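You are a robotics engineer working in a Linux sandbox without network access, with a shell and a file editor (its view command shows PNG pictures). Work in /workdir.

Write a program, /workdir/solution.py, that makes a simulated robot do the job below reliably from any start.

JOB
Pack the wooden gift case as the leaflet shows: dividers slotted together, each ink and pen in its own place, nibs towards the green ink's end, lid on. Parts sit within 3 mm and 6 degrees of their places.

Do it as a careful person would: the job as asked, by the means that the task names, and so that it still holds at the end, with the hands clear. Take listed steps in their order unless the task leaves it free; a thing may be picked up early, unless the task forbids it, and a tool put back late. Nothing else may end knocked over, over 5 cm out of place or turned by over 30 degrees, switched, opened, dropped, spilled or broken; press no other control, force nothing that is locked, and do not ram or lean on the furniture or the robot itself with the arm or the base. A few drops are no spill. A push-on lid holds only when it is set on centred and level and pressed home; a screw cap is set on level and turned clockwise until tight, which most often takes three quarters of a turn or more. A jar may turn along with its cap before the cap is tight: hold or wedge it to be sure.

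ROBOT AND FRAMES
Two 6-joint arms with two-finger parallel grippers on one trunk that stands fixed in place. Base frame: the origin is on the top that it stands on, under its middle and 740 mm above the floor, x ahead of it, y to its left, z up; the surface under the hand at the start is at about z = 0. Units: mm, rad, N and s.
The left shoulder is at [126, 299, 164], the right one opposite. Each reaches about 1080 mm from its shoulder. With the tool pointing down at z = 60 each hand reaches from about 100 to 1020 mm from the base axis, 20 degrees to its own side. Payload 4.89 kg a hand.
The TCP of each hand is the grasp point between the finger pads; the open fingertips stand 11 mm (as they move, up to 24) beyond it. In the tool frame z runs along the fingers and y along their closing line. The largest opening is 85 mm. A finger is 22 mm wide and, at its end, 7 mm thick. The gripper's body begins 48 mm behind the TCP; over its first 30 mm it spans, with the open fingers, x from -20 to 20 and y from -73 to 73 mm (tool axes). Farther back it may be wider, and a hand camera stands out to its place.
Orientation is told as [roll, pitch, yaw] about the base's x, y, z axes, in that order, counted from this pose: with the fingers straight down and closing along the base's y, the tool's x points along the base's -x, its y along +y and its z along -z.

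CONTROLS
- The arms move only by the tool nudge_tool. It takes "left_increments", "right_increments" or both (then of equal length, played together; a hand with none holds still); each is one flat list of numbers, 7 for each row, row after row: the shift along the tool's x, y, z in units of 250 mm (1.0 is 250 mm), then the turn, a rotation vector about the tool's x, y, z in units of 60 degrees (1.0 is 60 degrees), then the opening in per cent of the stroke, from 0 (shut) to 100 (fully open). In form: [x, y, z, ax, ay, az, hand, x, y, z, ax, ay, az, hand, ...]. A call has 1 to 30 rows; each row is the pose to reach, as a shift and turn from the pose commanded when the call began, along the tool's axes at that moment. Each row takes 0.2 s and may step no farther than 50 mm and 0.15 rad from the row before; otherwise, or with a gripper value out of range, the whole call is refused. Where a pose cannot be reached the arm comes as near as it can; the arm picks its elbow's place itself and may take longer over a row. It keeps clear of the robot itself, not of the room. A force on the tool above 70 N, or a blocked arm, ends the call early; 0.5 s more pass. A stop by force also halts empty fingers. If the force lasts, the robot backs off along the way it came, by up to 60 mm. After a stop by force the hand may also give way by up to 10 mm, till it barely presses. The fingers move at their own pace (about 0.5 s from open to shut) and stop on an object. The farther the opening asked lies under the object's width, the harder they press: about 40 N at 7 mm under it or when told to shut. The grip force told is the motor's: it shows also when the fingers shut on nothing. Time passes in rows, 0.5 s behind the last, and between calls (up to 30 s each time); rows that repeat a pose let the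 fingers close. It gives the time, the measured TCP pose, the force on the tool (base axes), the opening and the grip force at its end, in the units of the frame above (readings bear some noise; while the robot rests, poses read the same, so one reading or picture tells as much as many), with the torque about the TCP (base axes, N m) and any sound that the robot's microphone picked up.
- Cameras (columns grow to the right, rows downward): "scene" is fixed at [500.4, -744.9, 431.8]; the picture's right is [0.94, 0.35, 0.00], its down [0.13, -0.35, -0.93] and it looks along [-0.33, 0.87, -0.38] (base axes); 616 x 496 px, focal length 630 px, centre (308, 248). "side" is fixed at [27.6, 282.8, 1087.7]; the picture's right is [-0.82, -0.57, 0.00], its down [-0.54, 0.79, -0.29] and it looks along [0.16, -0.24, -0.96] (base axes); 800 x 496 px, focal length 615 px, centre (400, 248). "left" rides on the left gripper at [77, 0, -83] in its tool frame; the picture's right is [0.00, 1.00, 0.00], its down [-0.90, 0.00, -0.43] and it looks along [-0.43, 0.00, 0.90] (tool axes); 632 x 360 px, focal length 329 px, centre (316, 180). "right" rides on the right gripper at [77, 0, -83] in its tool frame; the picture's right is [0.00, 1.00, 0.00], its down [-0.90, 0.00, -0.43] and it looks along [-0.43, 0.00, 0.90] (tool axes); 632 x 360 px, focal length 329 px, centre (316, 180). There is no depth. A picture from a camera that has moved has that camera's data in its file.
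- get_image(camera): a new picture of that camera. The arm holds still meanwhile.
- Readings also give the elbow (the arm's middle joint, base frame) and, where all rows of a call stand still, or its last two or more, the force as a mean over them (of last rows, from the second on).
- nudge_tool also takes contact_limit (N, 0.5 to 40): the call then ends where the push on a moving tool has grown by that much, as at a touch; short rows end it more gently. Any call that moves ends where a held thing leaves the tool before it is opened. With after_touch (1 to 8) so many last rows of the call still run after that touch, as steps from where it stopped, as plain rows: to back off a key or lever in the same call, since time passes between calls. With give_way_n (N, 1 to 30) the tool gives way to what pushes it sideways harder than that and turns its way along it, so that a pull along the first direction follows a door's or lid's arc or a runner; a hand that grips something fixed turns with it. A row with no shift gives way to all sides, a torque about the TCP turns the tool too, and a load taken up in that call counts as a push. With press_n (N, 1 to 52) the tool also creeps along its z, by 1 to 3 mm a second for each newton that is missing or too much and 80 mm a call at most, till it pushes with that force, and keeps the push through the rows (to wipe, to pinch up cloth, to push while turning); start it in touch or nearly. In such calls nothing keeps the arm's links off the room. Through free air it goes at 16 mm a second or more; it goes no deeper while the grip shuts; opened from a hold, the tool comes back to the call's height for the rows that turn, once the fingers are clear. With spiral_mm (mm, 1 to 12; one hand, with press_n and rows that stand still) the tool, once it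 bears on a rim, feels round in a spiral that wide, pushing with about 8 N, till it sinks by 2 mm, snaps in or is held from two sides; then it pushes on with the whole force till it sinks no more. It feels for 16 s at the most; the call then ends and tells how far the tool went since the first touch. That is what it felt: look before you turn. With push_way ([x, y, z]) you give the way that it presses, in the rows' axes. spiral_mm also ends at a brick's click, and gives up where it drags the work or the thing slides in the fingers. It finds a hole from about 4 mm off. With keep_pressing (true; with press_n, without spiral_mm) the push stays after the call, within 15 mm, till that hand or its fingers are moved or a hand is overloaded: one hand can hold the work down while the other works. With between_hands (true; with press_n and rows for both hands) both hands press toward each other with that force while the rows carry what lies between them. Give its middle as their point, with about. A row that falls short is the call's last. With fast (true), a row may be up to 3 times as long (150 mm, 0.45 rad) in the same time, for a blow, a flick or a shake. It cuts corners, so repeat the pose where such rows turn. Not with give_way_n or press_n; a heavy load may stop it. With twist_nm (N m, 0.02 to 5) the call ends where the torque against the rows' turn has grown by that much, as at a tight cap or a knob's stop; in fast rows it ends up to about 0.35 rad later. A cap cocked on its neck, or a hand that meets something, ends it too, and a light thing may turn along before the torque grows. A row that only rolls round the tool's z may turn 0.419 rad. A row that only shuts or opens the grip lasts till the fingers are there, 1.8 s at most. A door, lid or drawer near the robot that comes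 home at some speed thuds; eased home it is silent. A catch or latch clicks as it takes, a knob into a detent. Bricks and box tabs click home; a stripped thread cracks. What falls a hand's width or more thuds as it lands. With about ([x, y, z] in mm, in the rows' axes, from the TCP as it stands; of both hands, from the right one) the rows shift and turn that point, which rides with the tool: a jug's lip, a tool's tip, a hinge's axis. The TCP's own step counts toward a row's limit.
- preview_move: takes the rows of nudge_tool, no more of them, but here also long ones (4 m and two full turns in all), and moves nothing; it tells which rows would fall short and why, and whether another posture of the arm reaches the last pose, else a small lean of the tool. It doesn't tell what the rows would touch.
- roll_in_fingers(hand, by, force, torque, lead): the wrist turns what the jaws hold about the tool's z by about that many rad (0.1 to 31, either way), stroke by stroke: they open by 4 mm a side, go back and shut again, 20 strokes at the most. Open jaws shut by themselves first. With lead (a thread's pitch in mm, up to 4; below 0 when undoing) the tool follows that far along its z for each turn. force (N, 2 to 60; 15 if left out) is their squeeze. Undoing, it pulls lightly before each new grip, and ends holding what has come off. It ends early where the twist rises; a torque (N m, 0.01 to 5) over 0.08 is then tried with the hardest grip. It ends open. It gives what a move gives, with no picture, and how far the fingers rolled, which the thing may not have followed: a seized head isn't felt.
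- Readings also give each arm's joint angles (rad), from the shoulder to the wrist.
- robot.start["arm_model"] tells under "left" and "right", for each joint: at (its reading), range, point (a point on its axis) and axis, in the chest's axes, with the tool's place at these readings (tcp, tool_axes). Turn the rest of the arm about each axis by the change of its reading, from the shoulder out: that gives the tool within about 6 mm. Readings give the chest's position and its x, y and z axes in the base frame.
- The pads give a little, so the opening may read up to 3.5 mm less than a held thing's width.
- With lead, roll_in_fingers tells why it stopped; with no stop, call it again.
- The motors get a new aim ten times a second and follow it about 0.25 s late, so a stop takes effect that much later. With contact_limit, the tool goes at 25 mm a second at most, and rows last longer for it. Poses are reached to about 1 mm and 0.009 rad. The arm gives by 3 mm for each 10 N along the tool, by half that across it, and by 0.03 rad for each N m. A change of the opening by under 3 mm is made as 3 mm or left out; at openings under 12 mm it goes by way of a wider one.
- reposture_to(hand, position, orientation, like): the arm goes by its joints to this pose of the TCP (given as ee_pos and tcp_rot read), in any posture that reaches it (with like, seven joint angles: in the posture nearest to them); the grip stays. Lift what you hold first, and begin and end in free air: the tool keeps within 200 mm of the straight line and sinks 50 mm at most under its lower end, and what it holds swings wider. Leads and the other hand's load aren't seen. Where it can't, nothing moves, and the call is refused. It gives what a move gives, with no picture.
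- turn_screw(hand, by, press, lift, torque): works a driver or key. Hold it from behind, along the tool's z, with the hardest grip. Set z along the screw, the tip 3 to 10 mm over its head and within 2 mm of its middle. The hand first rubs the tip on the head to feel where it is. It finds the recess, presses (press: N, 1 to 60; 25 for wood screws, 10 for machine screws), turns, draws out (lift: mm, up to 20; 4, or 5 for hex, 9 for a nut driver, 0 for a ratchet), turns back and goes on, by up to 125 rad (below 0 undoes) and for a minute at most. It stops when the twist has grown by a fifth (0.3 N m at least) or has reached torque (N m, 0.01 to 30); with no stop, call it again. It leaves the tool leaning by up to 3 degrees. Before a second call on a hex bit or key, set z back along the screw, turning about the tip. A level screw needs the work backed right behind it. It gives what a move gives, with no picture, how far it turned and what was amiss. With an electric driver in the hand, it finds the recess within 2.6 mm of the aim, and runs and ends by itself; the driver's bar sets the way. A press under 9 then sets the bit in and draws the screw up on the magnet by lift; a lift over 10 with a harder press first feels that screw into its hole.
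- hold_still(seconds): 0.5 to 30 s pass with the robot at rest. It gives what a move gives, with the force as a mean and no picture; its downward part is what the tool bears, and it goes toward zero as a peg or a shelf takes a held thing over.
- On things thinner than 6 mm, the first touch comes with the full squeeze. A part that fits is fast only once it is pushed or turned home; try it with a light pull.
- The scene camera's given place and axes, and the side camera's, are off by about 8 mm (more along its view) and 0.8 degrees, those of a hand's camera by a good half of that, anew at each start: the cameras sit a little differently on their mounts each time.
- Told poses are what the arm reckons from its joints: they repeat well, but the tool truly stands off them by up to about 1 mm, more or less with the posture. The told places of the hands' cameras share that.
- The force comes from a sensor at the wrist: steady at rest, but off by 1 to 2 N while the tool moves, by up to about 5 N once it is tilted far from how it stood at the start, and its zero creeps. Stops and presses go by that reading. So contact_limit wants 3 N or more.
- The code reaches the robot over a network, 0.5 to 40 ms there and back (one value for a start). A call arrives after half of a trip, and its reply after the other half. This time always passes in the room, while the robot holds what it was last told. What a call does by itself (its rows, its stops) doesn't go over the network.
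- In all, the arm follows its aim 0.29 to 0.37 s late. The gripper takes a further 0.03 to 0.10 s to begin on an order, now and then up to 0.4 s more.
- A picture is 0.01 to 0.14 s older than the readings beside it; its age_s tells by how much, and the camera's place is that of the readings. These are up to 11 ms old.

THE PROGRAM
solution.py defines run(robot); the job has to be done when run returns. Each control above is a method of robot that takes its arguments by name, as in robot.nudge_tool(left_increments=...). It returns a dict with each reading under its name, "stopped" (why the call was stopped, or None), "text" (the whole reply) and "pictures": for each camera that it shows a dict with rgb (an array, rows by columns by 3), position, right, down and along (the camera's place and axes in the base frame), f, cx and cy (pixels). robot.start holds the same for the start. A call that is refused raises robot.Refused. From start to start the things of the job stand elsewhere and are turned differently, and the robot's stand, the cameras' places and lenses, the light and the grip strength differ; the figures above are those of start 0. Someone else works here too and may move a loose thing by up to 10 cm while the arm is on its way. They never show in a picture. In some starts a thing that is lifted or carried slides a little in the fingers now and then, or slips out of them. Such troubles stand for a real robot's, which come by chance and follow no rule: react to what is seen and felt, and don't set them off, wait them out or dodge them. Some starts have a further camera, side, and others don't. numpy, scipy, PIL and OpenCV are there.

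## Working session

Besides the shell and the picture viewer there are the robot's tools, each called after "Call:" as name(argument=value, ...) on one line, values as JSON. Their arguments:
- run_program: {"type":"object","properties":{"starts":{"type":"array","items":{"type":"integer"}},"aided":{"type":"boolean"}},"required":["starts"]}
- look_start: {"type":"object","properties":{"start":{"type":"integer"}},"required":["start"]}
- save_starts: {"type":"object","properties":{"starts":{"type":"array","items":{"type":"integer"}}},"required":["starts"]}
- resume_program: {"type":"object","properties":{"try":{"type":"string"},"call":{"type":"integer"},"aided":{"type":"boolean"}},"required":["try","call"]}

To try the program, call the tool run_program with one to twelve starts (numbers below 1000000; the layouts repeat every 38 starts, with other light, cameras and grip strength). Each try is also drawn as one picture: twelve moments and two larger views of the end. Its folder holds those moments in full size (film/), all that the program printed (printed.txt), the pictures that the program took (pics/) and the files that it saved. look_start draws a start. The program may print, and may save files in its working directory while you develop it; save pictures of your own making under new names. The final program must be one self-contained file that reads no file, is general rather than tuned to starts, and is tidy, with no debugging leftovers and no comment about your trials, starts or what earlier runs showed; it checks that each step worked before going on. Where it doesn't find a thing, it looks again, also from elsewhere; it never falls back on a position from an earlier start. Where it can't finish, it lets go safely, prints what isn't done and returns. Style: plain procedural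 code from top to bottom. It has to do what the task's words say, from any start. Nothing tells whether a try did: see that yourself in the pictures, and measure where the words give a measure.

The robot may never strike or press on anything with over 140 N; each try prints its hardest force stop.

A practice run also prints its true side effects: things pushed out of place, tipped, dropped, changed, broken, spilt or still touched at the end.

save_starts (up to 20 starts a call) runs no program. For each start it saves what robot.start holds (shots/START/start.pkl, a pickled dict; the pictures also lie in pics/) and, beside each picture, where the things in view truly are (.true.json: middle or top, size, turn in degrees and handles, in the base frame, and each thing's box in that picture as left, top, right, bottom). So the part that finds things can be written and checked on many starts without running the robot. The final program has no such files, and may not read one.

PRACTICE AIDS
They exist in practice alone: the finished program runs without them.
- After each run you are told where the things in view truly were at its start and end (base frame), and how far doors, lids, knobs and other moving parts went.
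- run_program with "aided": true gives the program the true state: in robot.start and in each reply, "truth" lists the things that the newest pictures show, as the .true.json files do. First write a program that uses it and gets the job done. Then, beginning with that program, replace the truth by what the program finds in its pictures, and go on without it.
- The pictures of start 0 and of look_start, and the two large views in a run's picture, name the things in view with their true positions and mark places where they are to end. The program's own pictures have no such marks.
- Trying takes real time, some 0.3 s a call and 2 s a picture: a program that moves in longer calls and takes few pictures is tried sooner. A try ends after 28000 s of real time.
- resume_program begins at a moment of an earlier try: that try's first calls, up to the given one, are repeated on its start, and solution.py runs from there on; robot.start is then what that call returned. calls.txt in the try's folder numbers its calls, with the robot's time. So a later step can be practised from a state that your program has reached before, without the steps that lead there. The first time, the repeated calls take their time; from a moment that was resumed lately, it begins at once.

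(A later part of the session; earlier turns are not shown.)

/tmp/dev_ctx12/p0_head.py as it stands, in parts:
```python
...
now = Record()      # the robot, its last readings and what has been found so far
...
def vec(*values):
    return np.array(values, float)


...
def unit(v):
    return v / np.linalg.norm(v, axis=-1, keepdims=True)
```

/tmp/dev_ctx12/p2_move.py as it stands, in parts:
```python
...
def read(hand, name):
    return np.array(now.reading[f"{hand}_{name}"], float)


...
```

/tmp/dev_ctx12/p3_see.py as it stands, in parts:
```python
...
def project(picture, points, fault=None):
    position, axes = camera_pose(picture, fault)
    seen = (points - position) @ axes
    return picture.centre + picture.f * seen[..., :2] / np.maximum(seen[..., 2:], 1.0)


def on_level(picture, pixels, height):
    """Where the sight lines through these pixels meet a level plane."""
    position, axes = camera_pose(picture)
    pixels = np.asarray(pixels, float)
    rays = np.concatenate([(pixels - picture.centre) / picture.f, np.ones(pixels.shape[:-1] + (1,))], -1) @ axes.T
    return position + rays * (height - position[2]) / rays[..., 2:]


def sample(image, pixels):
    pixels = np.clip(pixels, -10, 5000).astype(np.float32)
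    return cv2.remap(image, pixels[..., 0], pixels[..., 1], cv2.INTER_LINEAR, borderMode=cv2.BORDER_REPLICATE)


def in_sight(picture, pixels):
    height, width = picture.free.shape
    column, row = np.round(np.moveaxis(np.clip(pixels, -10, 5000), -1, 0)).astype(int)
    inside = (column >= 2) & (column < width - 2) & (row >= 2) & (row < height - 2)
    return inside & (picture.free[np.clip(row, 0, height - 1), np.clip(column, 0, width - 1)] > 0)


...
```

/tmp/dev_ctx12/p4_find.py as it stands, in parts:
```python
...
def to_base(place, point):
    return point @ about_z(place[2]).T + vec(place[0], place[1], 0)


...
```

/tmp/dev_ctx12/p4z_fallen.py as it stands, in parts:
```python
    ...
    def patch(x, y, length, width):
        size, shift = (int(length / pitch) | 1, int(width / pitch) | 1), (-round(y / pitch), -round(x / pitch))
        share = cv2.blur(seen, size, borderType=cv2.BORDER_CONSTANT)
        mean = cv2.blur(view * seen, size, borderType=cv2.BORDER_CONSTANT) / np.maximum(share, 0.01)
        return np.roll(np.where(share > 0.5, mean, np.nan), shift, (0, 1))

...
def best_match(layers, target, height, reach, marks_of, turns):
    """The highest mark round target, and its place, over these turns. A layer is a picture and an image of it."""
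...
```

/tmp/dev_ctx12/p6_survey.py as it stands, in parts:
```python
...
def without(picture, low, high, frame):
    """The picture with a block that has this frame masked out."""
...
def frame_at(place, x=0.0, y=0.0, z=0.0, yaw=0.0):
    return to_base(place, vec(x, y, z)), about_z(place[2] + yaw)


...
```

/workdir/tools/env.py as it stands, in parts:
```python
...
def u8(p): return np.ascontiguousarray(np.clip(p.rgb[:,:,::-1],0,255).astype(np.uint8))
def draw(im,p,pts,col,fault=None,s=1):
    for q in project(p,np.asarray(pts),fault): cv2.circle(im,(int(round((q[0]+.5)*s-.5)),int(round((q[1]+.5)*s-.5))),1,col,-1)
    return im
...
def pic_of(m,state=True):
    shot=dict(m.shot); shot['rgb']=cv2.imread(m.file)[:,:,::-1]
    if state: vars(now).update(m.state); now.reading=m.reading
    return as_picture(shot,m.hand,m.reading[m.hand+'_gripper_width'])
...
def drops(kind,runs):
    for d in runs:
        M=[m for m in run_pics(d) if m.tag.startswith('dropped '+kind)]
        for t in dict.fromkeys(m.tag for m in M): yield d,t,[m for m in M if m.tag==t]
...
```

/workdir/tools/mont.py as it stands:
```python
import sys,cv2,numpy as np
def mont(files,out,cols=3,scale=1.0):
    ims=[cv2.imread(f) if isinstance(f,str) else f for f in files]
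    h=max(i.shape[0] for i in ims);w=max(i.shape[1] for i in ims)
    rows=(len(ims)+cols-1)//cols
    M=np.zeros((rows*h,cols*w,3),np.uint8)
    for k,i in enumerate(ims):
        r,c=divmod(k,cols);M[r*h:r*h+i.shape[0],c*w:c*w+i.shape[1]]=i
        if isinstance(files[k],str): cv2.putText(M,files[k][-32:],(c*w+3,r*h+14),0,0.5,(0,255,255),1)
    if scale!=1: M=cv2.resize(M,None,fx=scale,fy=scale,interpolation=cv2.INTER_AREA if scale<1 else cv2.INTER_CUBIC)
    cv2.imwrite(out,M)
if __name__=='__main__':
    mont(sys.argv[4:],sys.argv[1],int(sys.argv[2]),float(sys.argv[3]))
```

```bash
cd /workdir && cat dev/p4z_fallen.py dev/p8_fallen.py
```

```text
# ---------------------------------------------------------------- finding what has fallen over
# A lying thing's frame has its origin in the thing's middle, x along its length and z upward.
# A divider's top edge lies at +y, a bottle's cap at +x.

def patches(picture, image, place, height, reach, pitch):
    """A function that gives, for each spot of a level view, the image's mean over a patch at an offset from it."""
    view, seen = (level_view(picture, layer, place, height, (reach, reach), pitch)
                  for layer in (image, picture.free.astype(np.float32)))

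    def patch(x, y, length, width):
        size, shift = (int(length / pitch) | 1, int(width / pitch) | 1), (-round(y / pitch), -round(x / pitch))
        share = cv2.blur(seen, size, borderType=cv2.BORDER_CONSTANT)
        mean = cv2.blur(view * seen, size, borderType=cv2.BORDER_CONSTANT) / np.maximum(share, 0.01)
        return np.roll(np.where(share > 0.5, mean, np.nan), shift, (0, 1))

    return patch


def best_match(layers, target, height, reach, marks_of, turns):
    """The highest mark round target, and its place, over these turns. A layer is a picture and an image of it."""
    best, pitch = (-np.inf, None), 1.5
    for turn in turns:
        place = vec(target[0], target[1], turn)
        marks = np.nan_to_num(marks_of(*(patches(*layer, place, height, reach, pitch) for layer in layers)), nan=-9)
        row, column = np.unravel_index(np.argmax(marks), marks.shape)
        if marks[row, column] > best[0]:
            shift = (vec(column, row) - len(marks) // 2) * pitch
            best = marks[row, column], np.append(to_base(place, np.append(shift, 0))[:2], turn)
    return best


def find_standing_divider(pictures, kind, slot, target):
    """The frame of a divider that leans in a slot of the rack or stands on its edge near target, or None."""
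    half, fits = DIVIDERS[kind].half, []

    def marks_of(*views):
        def step(first, second):
            return np.mean([np.nan_to_num(patch(*first) - patch(*second)).clip(0, 0.5) for patch in views], axis=0)

        steps = [step((side * half / 2, 0, half, 3), (side * half / 2, 6 * across, half, 3))
                 for side in (-1, 1) for across in (-1, 1)]
        steps += [step((side * (half - 3), 0, 4, 3), (side * (half + 3), 0, 4, 3)) for side in (-1, 1)]
        return np.prod(steps, axis=0) ** (1 / 6)

    layers = [(picture, top_image(picture, kind)) for picture in pictures]
    for middle, height, turn in ((frame_at(now.rack, 0, slot)[0], RACKED_TOP, 15),
                                 (target, RACK.top + DIVIDER_HEIGHT, 90), (target, DIVIDER_HEIGHT, 90)):
        turns = now.rack[2] + np.radians(np.arange(-turn, turn + 0.1))
        mark, place = best_match(layers, middle, height, 170, marks_of, turns)
        if height == RACKED_TOP or abs(ground(frame_at(place)[0][None])[0] + DIVIDER_HEIGHT - height) < 7:
            fits.append((mark, place, height))
    say("fits", [(round(float(m), 2), p.round(1).tolist(), h) for m, p, h in fits])
    mark, place, height = max(fits, key=lambda fit: fit[0])
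    say("standing", float(mark), place, height)
    along, across, _ = to_local(now.rack, frame_at(place)[0])
    if mark < (0.2 if height == RACKED_TOP and abs(across - slot) < 9 else 0.27):
        return None
    if height == RACKED_TOP:
        return frame_at(now.rack, along, min(SLOTS, key=lambda other: abs(other - across)), height)
    return frame_at(place, z=height)


def divider_outline(picture, half, frame):
    """The edges that a lying divider shows against what is round it, in its own frame."""
    eye = (camera_pose(picture)[0] - frame[0]) @ frame[1]
    rim = np.array([[-1, -1, 0], [1, -1, 0], [1, 1, 0], [-1, 1, 0]]) * vec(half, DIVIDER_HEIGHT / 2, 0)
    edges = []
    for start, end in zip(rim, np.roll(rim, -1, 0)):
        along = unit(end - start)
        inward = np.cross(UP, along)
        face = 2 * UP * np.sign(eye[2]) * np.sign((eye - start) @ inward)
        edges.append(edge(start + face + 3 * along, end + face - 3 * along, inward, 1 + 2 * abs(along[0])))
    return np.vstack(edges)


def fit_divider(pictures, kind, frame):
    """Fits a lying divider's outline in pictures from several sides. Gives a mark for the fit, and its frame."""
    def moved(values):
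        return frame[0] + values[:3], frame[1] @ turned(values[3:])

    values, images = np.zeros(6), [wood_image(picture, kind) for picture in pictures]
    for reach in (9, 6, 4, 2, 2):
        position, axes = moved(values)
        outlines = [divider_outline(picture, DIVIDERS[kind].half, (position, axes)) for picture in pictures]
        hits = [find_edges(picture, outline @ axes.T + [position, 0 * UP, 0 * UP], reach, image, 0.04)
                for picture, outline, image in zip(pictures, outlines, images)]

        def misfit(tried):
            position, axes = moved(tried)
            return np.concatenate([misses(picture, hit, outline[:, 0] @ axes.T + position)
                                   for picture, hit, outline in zip(pictures, hits, outlines)])

        values = solve(misfit, values, np.zeros(6), vec(0.02, 0.02, 0.05, 8, 5, 2), max(0.6, reach / 4))
    seen = np.vstack([outline[hit.visible, 2] for outline, hit in zip(outlines, hits)])
    good = np.vstack([outline[hit.found, 2] for outline, hit in zip(outlines, hits)])[np.abs(misfit(values)) < 1.2]
    shares = [((good @ way > 0.5).sum() + 5) / ((seen @ way > 0.5).sum() + 10) for way in CIRCLE[::6]]
    return np.prod(shares) ** 0.25, moved(values)


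def guess_divider(pictures, kind, target, height):
    """The frame of the strip that looks most like a divider lying at this height."""
    half = DIVIDERS[kind].half

    def marks_of(*views):
        def step(first, second):
            return np.mean([np.nan_to_num(patch(*first) - patch(*second)).clip(-0.3, 0.3) for patch in views], axis=0)

        steps = [step((x, 10 * side, half, 6), (x, 19 * side, half, 6))
                 for x in (-half / 2, half / 2) for side in (-1, 1)]
        steps += [step((side * (half - 6), 0, 8, 22), (side * (half + 6), 0, 8, 22)) for side in (-1, 1)]
        return np.mean(steps, axis=0)

    layers = [(picture, np.log(wood_image(picture, kind))) for picture in pictures]
    return frame_at(best_match(layers, target, height, 230, marks_of, np.radians(np.arange(0, 180, 3)))[1], z=height)


def find_lying_divider(pictures, kind, target):
    """The frame of a divider that lies on its side near target, or None."""
    def best_of(guesses):
        fits = [fit_divider(pictures, kind, guess) for guess in guesses]
        return max(fits, key=lambda fit: fit[0] * (fit[1][1][2, 2] > 0.4))

    outside = [without_box(picture, CASE, now.case, 2) for picture in pictures]
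    views = [(outside, height) for height in (3, 14, 28)] + [([picture], 14) for picture in outside] + [(pictures, 37)]
    guesses = [guess_divider(some, kind, target, height) for some, height in views]
    mark, frame = best_of((position + across * axes[:, 1], axes @ turned([roll, 0, 0])) for position, axes in guesses
                          for across, roll in ((0, 0), (-5, 0), (5, 0), (0, -0.7), (0, 0.7)))
    say("lying", mark)
    if mark < 0.65 or frame[1][2, 2] < 0.4:
        return None
    cuts = np.array([[x + along, y + across, 0]
                     for x, y in DIVIDERS[kind].cuts for along in (-1, 0, 1) for across in (-4, 0, 4)])

    def brightness_in_cuts(way):
        return sum(np.log(sample(picture.grey, project(picture, cuts @ way[1].T + way[0])[None]) + 12).mean()
                   for picture in pictures)

    return min((frame, (frame[0], frame[1] @ about_z(np.pi))), key=brightness_in_cuts)


def find_lying_bottle(picture, ink, target, reach, height):
    """The mark and frame of what looks most like a lying bottle of this ink: a white cap before a coloured body."""
    for cap in find_caps(picture):
        picture = without(picture, vec(-15, -15, -CAP_TOP), vec(15, 15, 0), (cap.middle, np.eye(3)))
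    picture = without_box(without_box(picture, RACK, now.rack, 0), REST, now.rest, 0)       # their wood is as orange
    smooth = cv2.GaussianBlur(picture.rgb, (0, 0), 1.0) + 6
    hue, saturation, _ = np.moveaxis(cv2.cvtColor(smooth, cv2.COLOR_RGB2HSV), 2, 0)
    coloured = (np.abs(wrap(hue - INK_HUES[ink], 360)) < 22) * (2.5 * saturation / saturation_of(ink) - 0.8).clip(0, 1)
    layers = [(picture, np.log(picture.rgb.min(axis=2) + 12)), (picture, coloured.astype(np.float32))]

    def marks_of(white, colour):
        steps = [white(19, 0, 13, 19) - np.nan_to_num(white(*beside), nan=4.0)
                 for beside in ((31, 0, 7, 19), (19, 15, 13, 7), (19, -15, 13, 7), (5, 0, 10, 22))]
        body = np.mean([colour(-5, 13 * side, 22, 10) - np.nan_to_num(colour(-5, 23 * side, 22, 7))
                        for side in (-1, 1)], axis=0)
        return (np.clip(steps, 0, 1.2).prod(axis=0) * (colour(4, 0, 10, 22) * body.clip(0, 1)) ** 2) ** 0.25

    mark, place = best_match(layers, target, height, reach, marks_of, np.radians(np.arange(0, 360, 6)))
    say("lying", mark, place)
    return mark, frame_at(place, z=height)


def crossing(sightings):
    """The point where sight lines meet, each given by a picture and a point on it."""
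    eyes = np.array([camera_pose(picture)[0] for picture, _ in sightings])
    across = [np.eye(3) - np.outer(way, way) for way in unit([point for _, point in sightings] - eyes)]
    return np.linalg.solve(sum(across), sum(flat @ eye for flat, eye in zip(across, eyes)))


def find_knob(pictures, colour, target):
    """A mark and the middle of the lid's knob: a patch of its colour that all pictures see at one spot in space."""
    def likeness(picture):
        tint = np.log((cv2.GaussianBlur(picture.rgb, (0, 0), 1.0) + 6) / (colour + 6))
        return np.exp(-tint.var(axis=2) / 0.004).astype(np.float32)

    def marks_of(*views):
        rings = [np.mean([patch(*(20 * way[:2]), 10, 10) for way in CIRCLE[::3]], axis=0) for patch in views]
        return np.mean([np.nan_to_num(patch(0, 0, 22, 22) - ring) for patch, ring in zip(views, rings)], axis=0)

    layers = [(picture, likeness(picture)) for picture in pictures]
    fits = [(*best_match(layers, target, height, 200, marks_of, [0]), height) for height in range(36, 112, 2)]
    mark, place, height = max(fits, key=lambda fit: fit[0])
    say("knob", float(mark), place, height)
    return mark, vec(place[0], place[1], height)


# ---------------------------------------------------------------- taking up what has fallen over
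# One hand pinches the lying thing from above and passes it to the other, which takes it as it is to stand.

MEETINGS = [(vec(x, y, 250), spin) for spin in (0, 0.4, -0.4, 0.8, -0.8) for x in (330, 270, 390) for y in (0, 80, -80)]
LYING_BOTTLE = vec(CAP_TOP / 2, BOTTLE_RADIUS, BOTTLE_RADIUS)


def ground(points):
    """How high the things that are known to stand on the table reach at these points."""
    blocks = [(now.case, (0, 0), CASE.half, LINER_TOP), (now.lid, (0, 0), LID.half, LID.top),
              (now.rack, (0, 0), RACK.half, RACK.top), (now.rest, (0, 0), REST.half, REST.top)]
    blocks += [(now.rack, (0, slot), (92, 3), RACKED_TOP) for slot in now.racked]
    blocks += [(now.rest, (48 * side, 0), (5, 50), 28) for side in (-1, 1)]
    blocks += [(now.rest, (0, 22 * side), (110, 6), 28) for side in (-1, 1)]
    blocks += [(vec(0, 0, 0), place[:2], BOTTLE_RADIUS, CAP_TOP) for place in now.inks.values()]
    blocks += [(vec(0, 0, 0), place[:2], 70, 200) for place in (*ARM_BASE.values(), POLE[0])]
    return np.max([top * np.all(np.abs(to_local(place, points)[:, :2] - middle) < half, axis=1)
                   for place, middle, half, top in blocks], axis=0)


def fingers_fit(frame, size, along):
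    """Whether the fingers have room on both sides of a lying thing; size is half its length, width and height."""
    spots = np.array([[along + x, side * (size[1] + out), 6 * (out > 14) - size[2] / 2]
                      for x in (-12, -4, 4, 12) for side in (-1, 1) for out in (2, 6, 10, 14, 17, 21)])
    spots = frame[0] + spots @ frame[1].T
    return np.all(ground(spots) < spots[:, 2] + 3)


def heading_of(frame):
    return np.arctan2(frame[1][1, 0], frame[1][0, 0])


def way_clear(frame, size, alongs):
    """The shortest lengthwise shift that takes a lying thing over level ground to where the fingers fit,
    and whether they have room to push it there from behind."""
    def runs_into_something(low, high, width, step):
        underside = np.mgrid[low:high:40j, -width:width:6j, -size[2]:-size[2]:1j].reshape(3, -1).T
        points = frame[0] + step + underside @ frame[1].T
        return np.any(ground(points) > points[:, 2] + 5)

    ways = []
    for way in (-1, 1):
        run, behind = 0, True
        for shift in way * np.arange(0, 130, 4):
            step = shift * about_z(heading_of(frame))[:, 0]
            behind = behind and not runs_into_something(-way * size[0], -way * (size[0] + 30), 7, step)
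            if runs_into_something(-size[0], size[0], 0.8 * size[1], step):
                break
            run = run + 1 if any(fingers_fit((frame[0] + step, frame[1]), size, along) for along in alongs) else 0
            if run == 3:
                ways.append((abs(shift) - 60 * behind, shift, behind))
                break
    if not ways:
        raise Trouble("it lies where the fingers have no room")
    return min(ways)[1:]


def push_clear(frame, size, alongs):
    """Pushes a lying thing out from between its neighbours with the shut fingertips, from behind or from on top."""
    shift, behind = way_clear(frame, size, alongs)
    spot = (size[0] + 17, -size[2] / 2) if behind else (size[0] / 2, size[2])
    start = shifted(frame, -np.sign(shift) * spot[0], 0, spot[1])[0], about_z(heading_of(frame))
    end = shifted(start, shift + 6 * np.sign(shift) if behind else 1.6 * shift)      # on top they also slide over it
    say("push", shift, behind)
    grips = [(10 * abs(lean), grip(0, 0, 0, lean, yaw)) for lean in LEANS for yaw in (0, np.pi)]
    plan = plan_move(grips, [start], [end])
    pose = tool_for(plan.held, start)
    hover(plan.hand, pose, 0)
    go(plan.hand, *raised(pose, 25))
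    short = feel_way(plan.hand, [raised(pose, -6)], 2, 5) - 6
    say("behind", short, read(plan.hand, "force"))
    if short < (2 if behind else 10):
        go(plan.hand, *raised(now.aim[plan.hand], 0.8 if behind else -1.5))
        feel_way(plan.hand, [(now.aim[plan.hand][0] + end[0] - start[0], pose[1])], 4, 12)
    let_go(plan.hand, 0)


def backed(pose, distance=120.0):
    return pose[0] - distance * pose[1][:, 2], pose[1]


def choose_meeting(giver, given, taken):
    """The best poses at which both hands hold one thing, each leaning in from its own side, with these grips."""
    hands, best = (giver, other_hand(giver)), Record(cost=np.inf)
    down, apart = unit(given[1][2] + taken[1][2]), unit(given[1][2] - taken[1][2])
    for point, spin in MEETINGS:
        way = about_z(spin) @ vec(0, -SIDE[giver], 0)
        frame = point, np.column_stack([-UP, way, np.cross(way, UP)]) @ np.array([down, apart, np.cross(down, apart)])
        poses = tool_for(given, frame), tool_for(taken, frame)
        shapes = [arm_shape(hand, *pose) for hand, pose in zip(hands, poses)]
        if None not in shapes and gap(shapes[0].gripper, shapes[1].gripper) > 15:
            room, mark = np.min([ease(hand, backed(pose, distance), all_balls(other)[:-len(HAND_BALLS)])
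                                 for hand, pose, other in zip(hands, poses, shapes[::-1])
                                 for distance in (0, 60, 120)], axis=0)
            if room > 3 and (25 - mark) / 4 < best.cost:
                best = Record(cost=(25 - mark) / 4, giver=giver, taken=taken, poses=poses)
    return best


def hand_over(meeting, given, width, shape):
    """Passes a thing to the other hand, where it is this wide. Gives its frame in that hand; None if it missed."""
    giver, taker, taken, (giving, taking) = meeting.giver, other_hand(meeting.giver), meeting.taken, meeting.poses
    take_turn(taker)
    now.opening[taker] = width + 45
    travel(taker, *backed(taking))
    travel(giver, *giving)
    taking = tool_for(taken, frame_of(giver, given))
    go(taker, *backed(taking, 40), step=20)
    if feel_way(taker, [taking], 4, 8) > 2 or abs(set_jaws(taker, 0) - width) > 3.5:
        set_jaws(taker, width + 45)
        go(taker, *backed(taking), step=20)
        park(taker)
        return None
    held = held_as(taker, frame_of(giver, given))[0] * [1, 0, 1], taken[1]
    now.load[giver], now.load[taker] = None, moved_balls(shape, held)
    set_jaws(giver, read(giver, "gripper_width") + 16)
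    go(giver, *backed(giving), step=15)
    return held


def lay_down(hand, held, size, near):
    """Lays a pinched thing on a free strip of the table. It may have swung down, so it is lowered from high up."""
    strip = np.mgrid[-1:1:20j, -1:1:7j, 0:0:1j].reshape(3, -1).T * (size + 28)
    places = []
    for spot, spin in product(free_spots(size[1] + 28, near), SPINS[::2]):
        points = spot + strip @ about_z(spin).T
        if not ground(points).any() and gap(np.pad(points, ((0, 0), (0, 1))), now.tall_things) > 0:
            places.append((spot + size[2] * UP, about_z(spin)))
    plan = choose_move([(0, held)], places[:40], places[:40], [hand]) if places else Record(cost=np.inf)
    if plan.cost == np.inf:
        raise Trouble("there is no free strip to lay it on")
    pose = tool_for(held, places[plan.goal])
    take_turn(hand, plan.heading)
    travel(hand, *raised(pose, 2 * size[0] + 20))
    set_down(hand, pose[0][2])
    now.lost_at = places[plan.goal][0]


def within(outer, inner):
    """A frame that is given within another one, as seen from where that one is given."""
    return outer[0] + outer[1] @ inner[0], outer[1] @ inner[1]


def take_lying(frame, size, holds, grips, goals, width, shape):
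    """Takes up a lying thing so that it can go to one of the goals. Gives the plan for that and its frame in the hand.
    Each hold is a place along it to pinch, and the frame that it has for standing, seen from its lying frame."""
    free = [(along, standing) for along, standing in holds if fingers_fit(frame, size, along)]
    if not free:
        push_clear(frame, size, [along for along, _ in holds])
        raise Trouble("it had to be pushed clear of its neighbours")
    options = []
    for giver in HANDS:
        second = choose_move(grips, goals, goals, [other_hand(giver)])
        for (along, standing), yaw in product(free, (0, np.pi)):
            pinches = [(15 * abs(lean), grip(along, 0, -7 - size[2] / 2, lean, yaw)) for lean in LEANS]
            first = choose_move(pinches, [frame], [frame], [giver])
            if first.cost + second.cost < np.inf:
                meeting = choose_meeting(giver, within(first.held, standing), second.held)
                options.append((first, meeting, second, standing))
    options = [(sum(plan.cost for plan in option[:3]), *option) for option in options if option[1].cost < np.inf]
    if not options:
        raise Trouble("it lies where the hands cannot take it up")
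    _, first, meeting, second, standing = min(options, key=lambda option: option[0])
    say("take", first.hand, first.cost, meeting.cost, second.cost, tool_angles(first.held[1].T)[1], tool_angles(second.held[1].T)[1])
    take_turn(first.hand, first.heading)
    hover(first.hand, tool_for(first.held, frame), 2 * size[1] + 12)
    pinched = pick_up(first, frame, 2 * size[1], moved_balls(shape, standing), slack=6.5 + size[2] / 4)
    try_travel(first.hand, *raised(now.aim[first.hand], 1.4 * size[0]))      # its far end may swing down
    held = hand_over(meeting, within(pinched, standing), width, shape)
    if held is None:
        lay_down(first.hand, pinched, size, frame[0])
        raise Trouble("the other hand could not take it over")
    now.taken_from = tool_for(held, goals[second.goal])
    take_turn(second.hand, second.heading)
    return second, held


def three_views(target, hands=HANDS):
    hand = best_viewer(target, 280, hands)
    now.opening[hand], yaw = 85, tool_angles(now.aim[hand][1])[0]
    pictures = [look_at(hand, target, 280, slant, yaw + turn + ROUND_ABOUT)
                for turn, slant in ((0, 0.05), (1.5, 0.4), (-1.5, 0.4))]
    if pictures.count(None) > 1:
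        raise Trouble("the place where it fell cannot be looked at")
    return [picture for picture in pictures if picture is not None]


def free_spots(radius, near):
    """Places on the table, in both hands' reach, that have this much room round them; the nearest come first."""
    disc = np.vstack([share * radius * CIRCLE for share in (0.3, 0.65, 1)])
    spots = [vec(x, y, 0) for x in range(200, 500, 20) for y in range(-400, 200, 20)]
    spots = [spot for spot in spots
             if not ground(spot + disc).any() and gap(np.append(spot, radius)[None], now.tall_things) > 0]
    if not spots:
        raise Trouble("there is no free spot to put it")
    return sorted(spots, key=lambda spot: np.hypot(*(spot - near)[:2]))


def take_fallen_divider(kind, slot, grips, seats):
    """Looks from three sides for a divider that has fallen, and takes it up; None if none is seen."""
    target = (frame_at(now.rack, 0, slot)[0] if now.lost_at is None else now.lost_at) * [1, 1, 0] + RACK.top * UP
    pictures, half = three_views(target), DIVIDERS[kind].half
    for other in now.racked:
        pictures = [without(picture, vec(-92, -3, RACK.top), vec(92, 3, RACKED_TOP + 1), frame_at(now.rack, 0, other))
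                    for picture in pictures]
    say("truth", [(to_local(now.rack, np.array(k["centre"])).round().tolist(), round(wrap(k["yaw"] - np.degrees(now.rack[2]), 180)), k["tilt"]) for k in now.robot.last if kind in k["name"] and np.hypot(*(np.array(k["centre"]) - target)[:2]) < 60])
    outside = [without_box(picture, CASE, now.case, 2) for picture in pictures]
    upright = find_standing_divider(outside, kind, slot, target)
    frame = None if upright and now.lost_at is None else find_lying_divider(pictures, kind, target)
    if frame is None and upright is None:
        return None
    if frame is None:
        now.lost_at = upright[0]        # should this grip fail, a lying one is looked for first
        return take_standing_divider(kind, upright, grips, seats)
    roll = np.arcsin(frame[1][2, 1])
    say("lies", to_local(now.rack, frame[0]), np.degrees(heading_of(frame) - now.rack[2]), frame[1][2])
    now.lost_at, frame = frame[0], (frame[0], frame[1] @ turned([-roll * (abs(roll) < 0.2), 0, 0]))
    holds = [(end * (half - 13), (vec(0, DIVIDER_HEIGHT / 2, 0), np.array([[end, 0, 0], [0, 0, 1], [0, -end, 0]])))
             for end in (-1, 1)]
    plan, held = take_lying(frame, vec(half, DIVIDER_HEIGHT / 2, 2), holds, grips, seats, 4, divider_balls(kind))
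    homes = [tool_for(held, frame_at(now.rack, 0, slot, RACKED_TOP, turn)) for turn in (0, np.pi)]
    now.taken_from, now.lost_at = max(homes, key=lambda pose: clearance(plan.hand, *pose)), None
    return plan, held


def sight_lying_bottle(ink, pictures):
    """The frame of this bottle if the pictures show it lying, measured anew from right above it; else None."""
    def height_at(point):
        return SHELF + 14 if over_case(point) else BOTTLE_RADIUS

    sightings = [find_lying_bottle(picture, ink, below(picture), 300, BOTTLE_RADIUS) for picture in pictures]
    for mark, (middle, _) in sorted(sightings, key=lambda found: -found[0])[:2]:
        picture = look_at(best_viewer(middle, 220), middle, 220, 0) if mark > 0.2 else None
        if picture is not None:
            mark, (middle, axes) = find_lying_bottle(picture, ink, middle, 90, height_at(middle))
            if mark > (0.4 if over_case(middle) else 0.45):
                return vec(middle[0], middle[1], height_at(middle)), axes
    return None


def lay_beside_case(frame):
    """Pinches a bottle that lies on top of the dividers and lays it on the table."""
    grips = [(15 * abs(lean), grip(-6, 0, SHELF - frame[0][2], lean, yaw)) for lean in LEANS[:5] for yaw in (0, np.pi)]
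    plan = plan_move(grips, [frame], [frame])
    hover(plan.hand, tool_for(plan.held, frame), 2 * BOTTLE_RADIUS + 14)
    held = pick_up(plan, frame, 2 * BOTTLE_RADIUS, balls(vec(-9, 0, 0), vec(9, 0, 0), 19, 2), slack=12)
    lay_down(plan.hand, held, LYING_BOTTLE, frame[0])


def stand_up_ink(ink, pictures):
    """Looks for this bottle lying on its side and stands it on a free spot. Tells whether it was found."""
    frame = sight_lying_bottle(ink, pictures)
    if frame is None:
        return False
    if over_case(frame[0]):
        say("oncase", frame[0], np.degrees(heading_of(frame)), [(k["centre"], k["yaw"], k["tilt"]) for k in now.robot.last if ink + " ink" in k["name"]])
        lay_beside_case(frame)
        raise Trouble("it had to be taken off the case")
    now.lost_at, _ = frame[0], now.inks.pop(ink, None)
    say("lies", frame[0], np.degrees(heading_of(frame)), [(k["centre"], k["yaw"], k["tilt"]) for k in now.robot.last if ink + " ink" in k["name"]])
    goals = [(spot + CAP_TOP * UP, about_z(spin))
             for spot in free_spots(50, vec(340, -60, 0))[:30:3] for spin in SPINS[::3]]
    holds = [(-11, (vec(CAP_TOP / 2, 0, 0), np.array([[0, 0, 1], [0, -1, 0], [1, 0, 0]])))]
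    plan, _ = take_lying(frame, LYING_BOTTLE, holds, [(0, grip(0, -5, -11, 0))], goals, 21.5, BOTTLE_BALLS)
    put_back(plan.hand)
    now.inks[ink], now.lost_at = goals[plan.goal][0], None
    return True


def move_to_table(top, opening, radius, shape):
    """Takes a bottle by its cap, or the lid by its knob of the same size, to a free spot. Tells which hand did."""
    sources = [(top, about_z(spin)) for spin in SPINS]
    goals = [(spot + CAP_TOP * UP, about_z(spin)) for spot in free_spots(radius, top)[:40:8] for spin in SPINS[::2]]
    plan = plan_move([(10 * abs(lean), grip(0, -7, -14, lean)) for lean in LEANS[:5]], sources, goals)
    hover(plan.hand, tool_for(plan.held, sources[plan.source]), opening)
    held = pick_up(plan, sources[plan.source], 22, shape, slack=7)
    now.lost_at, now.taken_from = goals[plan.goal][0], tool_for(held, goals[plan.goal])
    put_back(plan.hand)
    return plan.hand


def take_off_case(ink):
    """Moves this bottle to the table if it has landed upright on the dividers, on a cap or in a wrong place."""
    caps = [(picture, cap.middle) for picture in three_views(frame_at(now.case, z=CAP_TOP)[0])
            for above in (20, 50) for cap in find_caps(picture, CAP_TOP + above) if cap.ink == ink]
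    say("truth", [(np.round(k["centre"], 1), k["yaw"], k["tilt"]) for k in now.robot.last if ink + " ink" in k["name"]], crossing(caps) if len(caps) > 1 else None)
    top = crossing(caps) if len(caps) > 1 else None
    if top is not None and over_case(top) and 45 < top[2] < 120:
        move_to_table(top, 36, 50, BOTTLE_BALLS)


def fetch_lid():
    """Takes the lid by its knob from wherever it lies, even aslant, and lays it on a free part of the table."""
    target = now.lost_at * [1, 1, 0] + KNOB_TOP * UP
    mark, middle = find_knob(three_views(target, [now.knob.hand]), now.knob.colour, target)
    if mark < 0.3:
        raise Trouble("its knob is not seen")
    now.lid = vec(-900, 0, 0)       # it no longer takes up its first place
    hand = move_to_table(middle + 9 * UP, 44, 140, LID_BALLS)
    now.lid, now.lost_at = now.lost_at * [1, 1, 0], None
    now.lid, _ = look_for(hand, LID, now.lid)
```

```bash
cd /workdir && cat > /tmp/stray.py <<'EOF'
def sparkle(picture):
    """An image that is bright on the glints of glass, and dark on plain faces and along straight edges."""
    shade = cv2.GaussianBlur(np.log(picture.rgb.mean(axis=2) + 25), (0, 0), 0.6)
    return np.log(np.sqrt(np.maximum(cv2.cornerMinEigenVal(shade, 3), 0)).clip(0, 0.06) + 0.008)


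def pen_marks(layers, tails, nibs):
    """For pens between these ends, how much more they sparkle than what lies beside them, in each picture."""
    share = (np.arange(48) + 0.5)[:, None] / 48
    points = tails[:, None] + share * (nibs - tails)[:, None]
    marks = []
    for picture, image in layers:
        aside = unit(np.cross((nibs - tails)[:, None], points - picture.position))
        pixels = project(picture, points + vec(-9, -2, 0, 2, 9)[:, None, None, None] * aside).reshape(5, -1, 2)
        tones = np.array([sample(image, row.reshape(len(tails), -1, 2)) for row in pixels])
        steps = (tones[1:4].mean(axis=0) - tones[[0, 4]]) * in_sight(picture, pixels[2]).reshape(len(tails), -1)
        marks.append(steps.reshape(2, len(tails), 6, 8).mean(axis=3).min(axis=0).clip(-0.2, 0.6).mean(axis=1))
    return np.array(marks)


def guess_pen(layers, first, target):
    def marks_of(patch):
        steps = [patch(x, 0, 30, 4) - np.fmax(patch(x, -9, 30, 4), patch(x, 9, 30, 4)) for x in (-48, -16, 16, 48)]
        return np.nan_to_num(steps).clip(-0.2, 0.6).mean(axis=0)

    mark, place = best_match([first], target, 20, 200, marks_of, np.radians(np.arange(0, 180, 2)))
    ends = project(first[0], to_base(place, np.array([[-72, 0, 20], [72, 0, 20]])))
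    tails, nibs = (np.array([on_level(first[0], end, height) for height in range(2, 80, 2)]) for end in ends)
    tails, nibs = np.repeat(tails, len(nibs), axis=0), np.tile(nibs, (len(tails), 1))
    marks = pen_marks(layers, tails, nibs)
    best = np.argmax(marks.mean(axis=0))
    return mark, marks[:, best], tails[best], nibs[best]
EOF
cat > /tmp/p2.py <<'EOF'
exec(open('/workdir/tools/env.py').read())
exec(open('/tmp/stray.py').read())
import time
RUNS=sorted(glob.glob('/workdir/runs/071_*'))
for d,t,M in drops('pen',RUNS):
    P=[pic_of(m) for m in M]
    name=t.split()[2]; c=[np.array(k['centre']) for k in M[-1].truth if name+' gift pen' in k['name']][0]
    other=[np.array(k['centre']) for k in M[-1].truth if ' gift pen' in k['name'] and name not in k['name']]
    if name=='blue': P=[without(p,vec(-110,-7,-7),vec(110,7,7),frame_at(now.rest,0,-22,23)) for p in P]
    L=[(p,sparkle(p)) for p in P]
    target=now.lost_at
    t0=time.time()
    out=[]
    for first in L:
        mark,marks,a,b=guess_pen(L,first,target)
        u=unit(b-a); m=(a+b)/2; off=c-m; al=off@u; off=off-al*u
        out.append(f"{mark:.2f} {marks.round(2)} al{al:4.0f} xy{np.hypot(*off[:2]):5.1f} z{off[2]:5.1f}")
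    print(d[-3:],t[12:],f'z{c[2]:.0f}',' | '.join(out), f'{time.time()-t0:.1f}s')
EOF
python3 /tmp/p2.py
```

```text
166 blue a z22 0.60 [0.43 0.53 0.56] al  23 xy  2.6 z -0.4 | 0.60 [0.44 0.54 0.52] al  -7 xy  1.6 z -1.8 | 0.60 [0.44 0.51 0.55] al  31 xy  2.1 z -1.7 2.2s
166 blue b z22 0.60 [0.52 0.59 0.41] al  23 xy  2.6 z -3.3 | 0.60 [0.54 0.55 0.43] al  -6 xy  0.8 z  0.6 | 0.60 [0.31 0.55 0.54] al-100 xy 40.0 z  4.5 2.1s
166 red a z26 0.60 [0.46 0.51 0.2 ] al  -4 xy 47.3 z-35.5 | 0.60 [0.52 0.51 0.31] al  -2 xy 56.8 z -2.9 | 0.60 [0.41 0.51 0.57] al  -2 xy  0.7 z -2.5 2.3s
166 red b z26 0.60 [0.39 0.59 0.3 ] al -18 xy 58.7 z -2.3 | 0.60 [0.47 0.49 0.41] al   3 xy 57.1 z -4.0 | 0.60 [0.43 0.6  0.5 ] al -30 xy 58.7 z -4.2 2.2s
171 blue a z10 0.60 [0.53 0.54 0.18] al-103 xy 33.8 z-14.0 | 0.60 [0.51 0.6  0.57] al   6 xy  0.5 z -0.6 | 0.60 [0.53 0.6  0.57] al   5 xy  0.2 z  0.7 2.2s
171 blue b z10 0.60 [0.52 0.54 0.54] al   2 xy  0.7 z -9.1 | 0.60 [0.29 0.41 0.35] al-106 xy 32.4 z  0.0 | 0.60 [0.17 0.32 0.51] al  63 xy 40.7 z -6.4 2.1s
171 red a z21 0.60 [ 0.46 -0.01  0.32] al -13 xy149.1 z 10.7 | 0.60 [0.4  0.57 0.42] al -38 xy113.4 z 14.5 | 0.60 [0.59 0.6  0.57] al   8 xy  0.5 z  2.4 2.1s
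171 red b z21 0.60 [0.5  0.51 0.45] al  16 xy  0.1 z -0.4 | 0.60 [0.   0.39 0.21] al  12 xy143.2 z  1.5 | 0.60 [0.56 0.56 0.51] al  10 xy  1.3 z  5.6 2.0s
173 blue a z12 0.60 [0.44 0.07 0.37] al -43 xy125.4 z  2.8 | 0.60 [-0.05  0.5   0.33] al 139 xy 37.0 z-38.4 | 0.60 [0.59 0.57 0.55] al   3 xy  2.4 z  1.8 2.1s
173 blue b z12 0.60 [0.5  0.21 0.26] al -32 xy 82.7 z-65.2 | 0.60 [0.46 0.4  0.49] al -52 xy 80.6 z  4.0 | 0.60 [0.43 0.51 0.56] al -59 xy 38.8 z  0.5 2.1s
173 red a z21 0.60 [0.5  0.57 0.42] al   8 xy107.1 z  9.0 | 0.60 [0.47 0.48 0.41] al  27 xy106.3 z 10.2 | 0.60 [0.59 0.58 0.41] al  -4 xy107.9 z 13.8 2.2s
173 red b z21 0.60 [0.53 0.53 0.57] al  -0 xy  2.0 z -6.9 | 0.60 [0.24 0.52 0.42] al  13 xy106.8 z  9.0 | 0.60 [0.36 0.3  0.42] al -60 xy105.0 z  6.8 2.2s
178 blue a z37 0.60 [0.5  0.41 0.35] al -27 xy  0.4 z -0.4 | 0.52 [0.5  0.43 0.37] al  56 xy 38.0 z-21.9 | 0.57 [0.04 0.19 0.41] al  34 xy100.9 z  5.0 2.2s
178 blue b z37 0.60 [0.53 0.23 0.07] al  44 xy 80.4 z 29.7 | 0.60 [0.46 0.43 0.43] al -33 xy  2.2 z -9.3 | 0.60 [-0.08  0.44  0.43] al  28 xy 79.5 z-41.0 2.1s
178 red a z8 0.60 [0.46 0.34 0.44] al -74 xy 53.0 z  6.3 | 0.60 [0.01 0.14 0.59] al -69 xy102.8 z-48.6 | 0.60 [0.27 0.6  0.55] al -63 xy131.6 z-10.6 2.1s
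178 red b z8 0.60 [0.55 0.23 0.6 ] al -67 xy 53.2 z -4.1 | 0.60 [0.53 0.51 0.49] al  11 xy  1.0 z -1.7 | 0.60 [0.6  0.2  0.44] al-104 xy 54.1 z -9.8 2.0s
179 blue a z38 0.60 [0.49 0.48 0.51] al -26 xy  2.2 z -1.7 | 0.60 [0.55 0.54 0.33] al  44 xy 36.3 z 21.3 | 0.57 [0.47 0.46 0.44] al -33 xy  1.8 z  1.5 2.2s
179 blue b z38 0.58 [0.32 0.33 0.14] al  80 xy  5.0 z  1.3 | 0.60 [0.56 0.51 0.49] al -27 xy 11.6 z-22.9 | 0.55 [0.48 0.31 0.5 ] al -64 xy  3.3 z-12.3 2.1s
179 red a z23 0.59 [0.41 0.   0.59] al   9 xy148.0 z 13.5 | 0.60 [0.41 0.5  0.48] al -37 xy  0.2 z  2.5 | 0.60 [0.23 0.13 0.51] al  26 xy110.1 z 16.4 2.2s
179 red b z23 0.60 [0.49 0.53 0.44] al -22 xy  1.9 z  3.2 | 0.60 [0.53 0.52 0.55] al -24 xy 21.3 z-30.6 | 0.60 [0.54 0.6  0.44] al -22 xy  1.9 z  0.7 2.2s
183 blue a z4 0.60 [0.51 0.54 0.46] al  20 xy  1.2 z -1.7 | 0.60 [0.52 0.5  0.45] al  16 xy  0.9 z -0.8 | 0.60 [0.59 0.6  0.59] al  -6 xy  0.7 z -0.2 2.0s
183 blue b z4 0.60 [0.51 0.53 0.57] al  14 xy  2.0 z-10.4 | 0.60 [0.6 0.5 0.6] al   8 xy  4.1 z-17.2 | 0.60 [0.48 0.52 0.53] al  17 xy  1.1 z -0.4 2.0s
183 red a z19 0.60 [0.45 0.57 0.47] al 106 xy 62.5 z 17.7 | 0.60 [0.4  0.48 0.57] al 129 xy 61.9 z 11.7 | 0.60 [0.38 0.49 0.47] al 127 xy 65.0 z 18.3 2.1s
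183 red b z19 0.60 [0.53 0.44 0.07] al 107 xy 65.5 z 22.5 | 0.60 [0.57 0.45 0.19] al 112 xy 59.2 z  9.8 | 0.60 [0.48 0.47 0.56] al  31 xy  0.9 z 11.4 2.0s
185 blue a z38 0.55 [0.4  0.   0.23] al -90 xy 68.5 z 63.2 | 0.60 [0.44 0.56 0.57] al -31 xy  0.9 z -0.3 | 0.60 [0.14 0.39 0.52] al  63 xy 46.0 z  4.3 2.2s
185 blue b z38 0.60 [0.55 0.52 0.6 ] al -29 xy  5.3 z-19.7 | 0.60 [0.58 0.6  0.57] al   1 xy  7.2 z-11.3 | 0.60 [0.53 0.56 0.52] al -24 xy  4.3 z-12.5 2.3s
185 red a z27 0.60 [0.51 0.5  0.42] al  28 xy  2.8 z  0.0 | 0.60 [0.34 0.49 0.17] al  26 xy  1.6 z  0.3 | 0.60 [0.58 0.58 0.54] al  19 xy  0.7 z  2.7 2.3s
185 red b z27 0.60 [0.5  0.46 0.6 ] al  16 xy  3.5 z -9.0 | 0.60 [0.6  0.54 0.6 ] al  -1 xy 12.4 z-16.7 | 0.60 [0.5  0.49 0.51] al  27 xy  2.9 z  2.1 2.2s
187 blue a z4 0.60 [0.58 0.58 0.46] al  25 xy 31.0 z -4.7 | 0.60 [0.54 0.51 0.42] al  32 xy 31.7 z -2.6 | 0.60 [0.51 0.37 0.52] al -46 xy 31.1 z -7.9 2.2s
187 blue b z4 0.60 [0.44 0.49 0.48] al  -1 xy  3.0 z -2.0 | 0.60 [0.41 0.5  0.48] al  27 xy 69.9 z -6.4 | 0.60 [0.   0.26 0.44] al  -5 xy143.6 z-14.1 2.1s
187 red a z4 0.60 [0.48 0.09 0.32] al -55 xy107.4 z -6.5 | 0.60 [0.56 0.56 0.53] al  -9 xy  0.5 z -4.5 | 0.57 [0.32 0.27 0.42] al   4 xy104.6 z-13.1 2.2s
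187 red b z4 0.60 [0.45 0.5  0.49] al  31 xy  1.6 z -2.0 | 0.60 [0.56 0.53 0.57] al   8 xy  1.5 z -6.0 | 0.60 [0.51 0.55 0.53] al   1 xy  0.8 z -3.9 2.1s
```

```bash
cd /workdir && cat > /tmp/p3.py <<'EOF'
exec(open('/workdir/tools/env.py').read())
RUNS=sorted(glob.glob('/workdir/runs/071_*'))
def eig(picture,block,sig=0.6,off=25):
    grey=cv2.GaussianBlur(np.log(picture.rgb.mean(axis=2)+off),(0,0),sig)
    e=cv2.cornerEigenValsAndVecs(grey,block,3)[...,:2]
    return np.sqrt(np.maximum(e.min(axis=2),0)),np.sqrt(np.maximum(e.max(axis=2),0))
rows=[]
for d,t,M in drops('pen',RUNS):
    if (d[-3:],t[12:]) not in [('173','red a'),('178','red a'),('183','red a'),('187','blue a')]: continue
    p=pic_of(M[0])
    name=t.split()[2]; c=[np.array(k['centre']) for k in M[-1].truth if name+' gift pen' in k['name']][0]
    q=project(p,c).astype(int); x0=int(np.clip(q[0]-180,0,632-360)); y0=int(np.clip(q[1]-150,0,60))
    cut=lambda im:im[y0:y0+300,x0:x0+360]
    a=cut(draw(u8(p),p,[c],(0,0,255))); a=(255*(a/255.)**0.7).astype(np.uint8)
    ims=[a]
    for block,k in ((3,0),(3,0.25),(5,0.25)):
        lo,hi=eig(p,block); s=(lo-k*hi)*p.free
        ims.append(cut(cv2.cvtColor(np.clip(s*8000,0,255).astype(np.uint8),cv2.COLOR_GRAY2BGR)))
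    rows.append(np.hstack(ims))
cv2.imwrite('/workdir/view/a.png',np.vstack(rows))
EOF
python3 /tmp/p3.py
```

```text
(no output)
```

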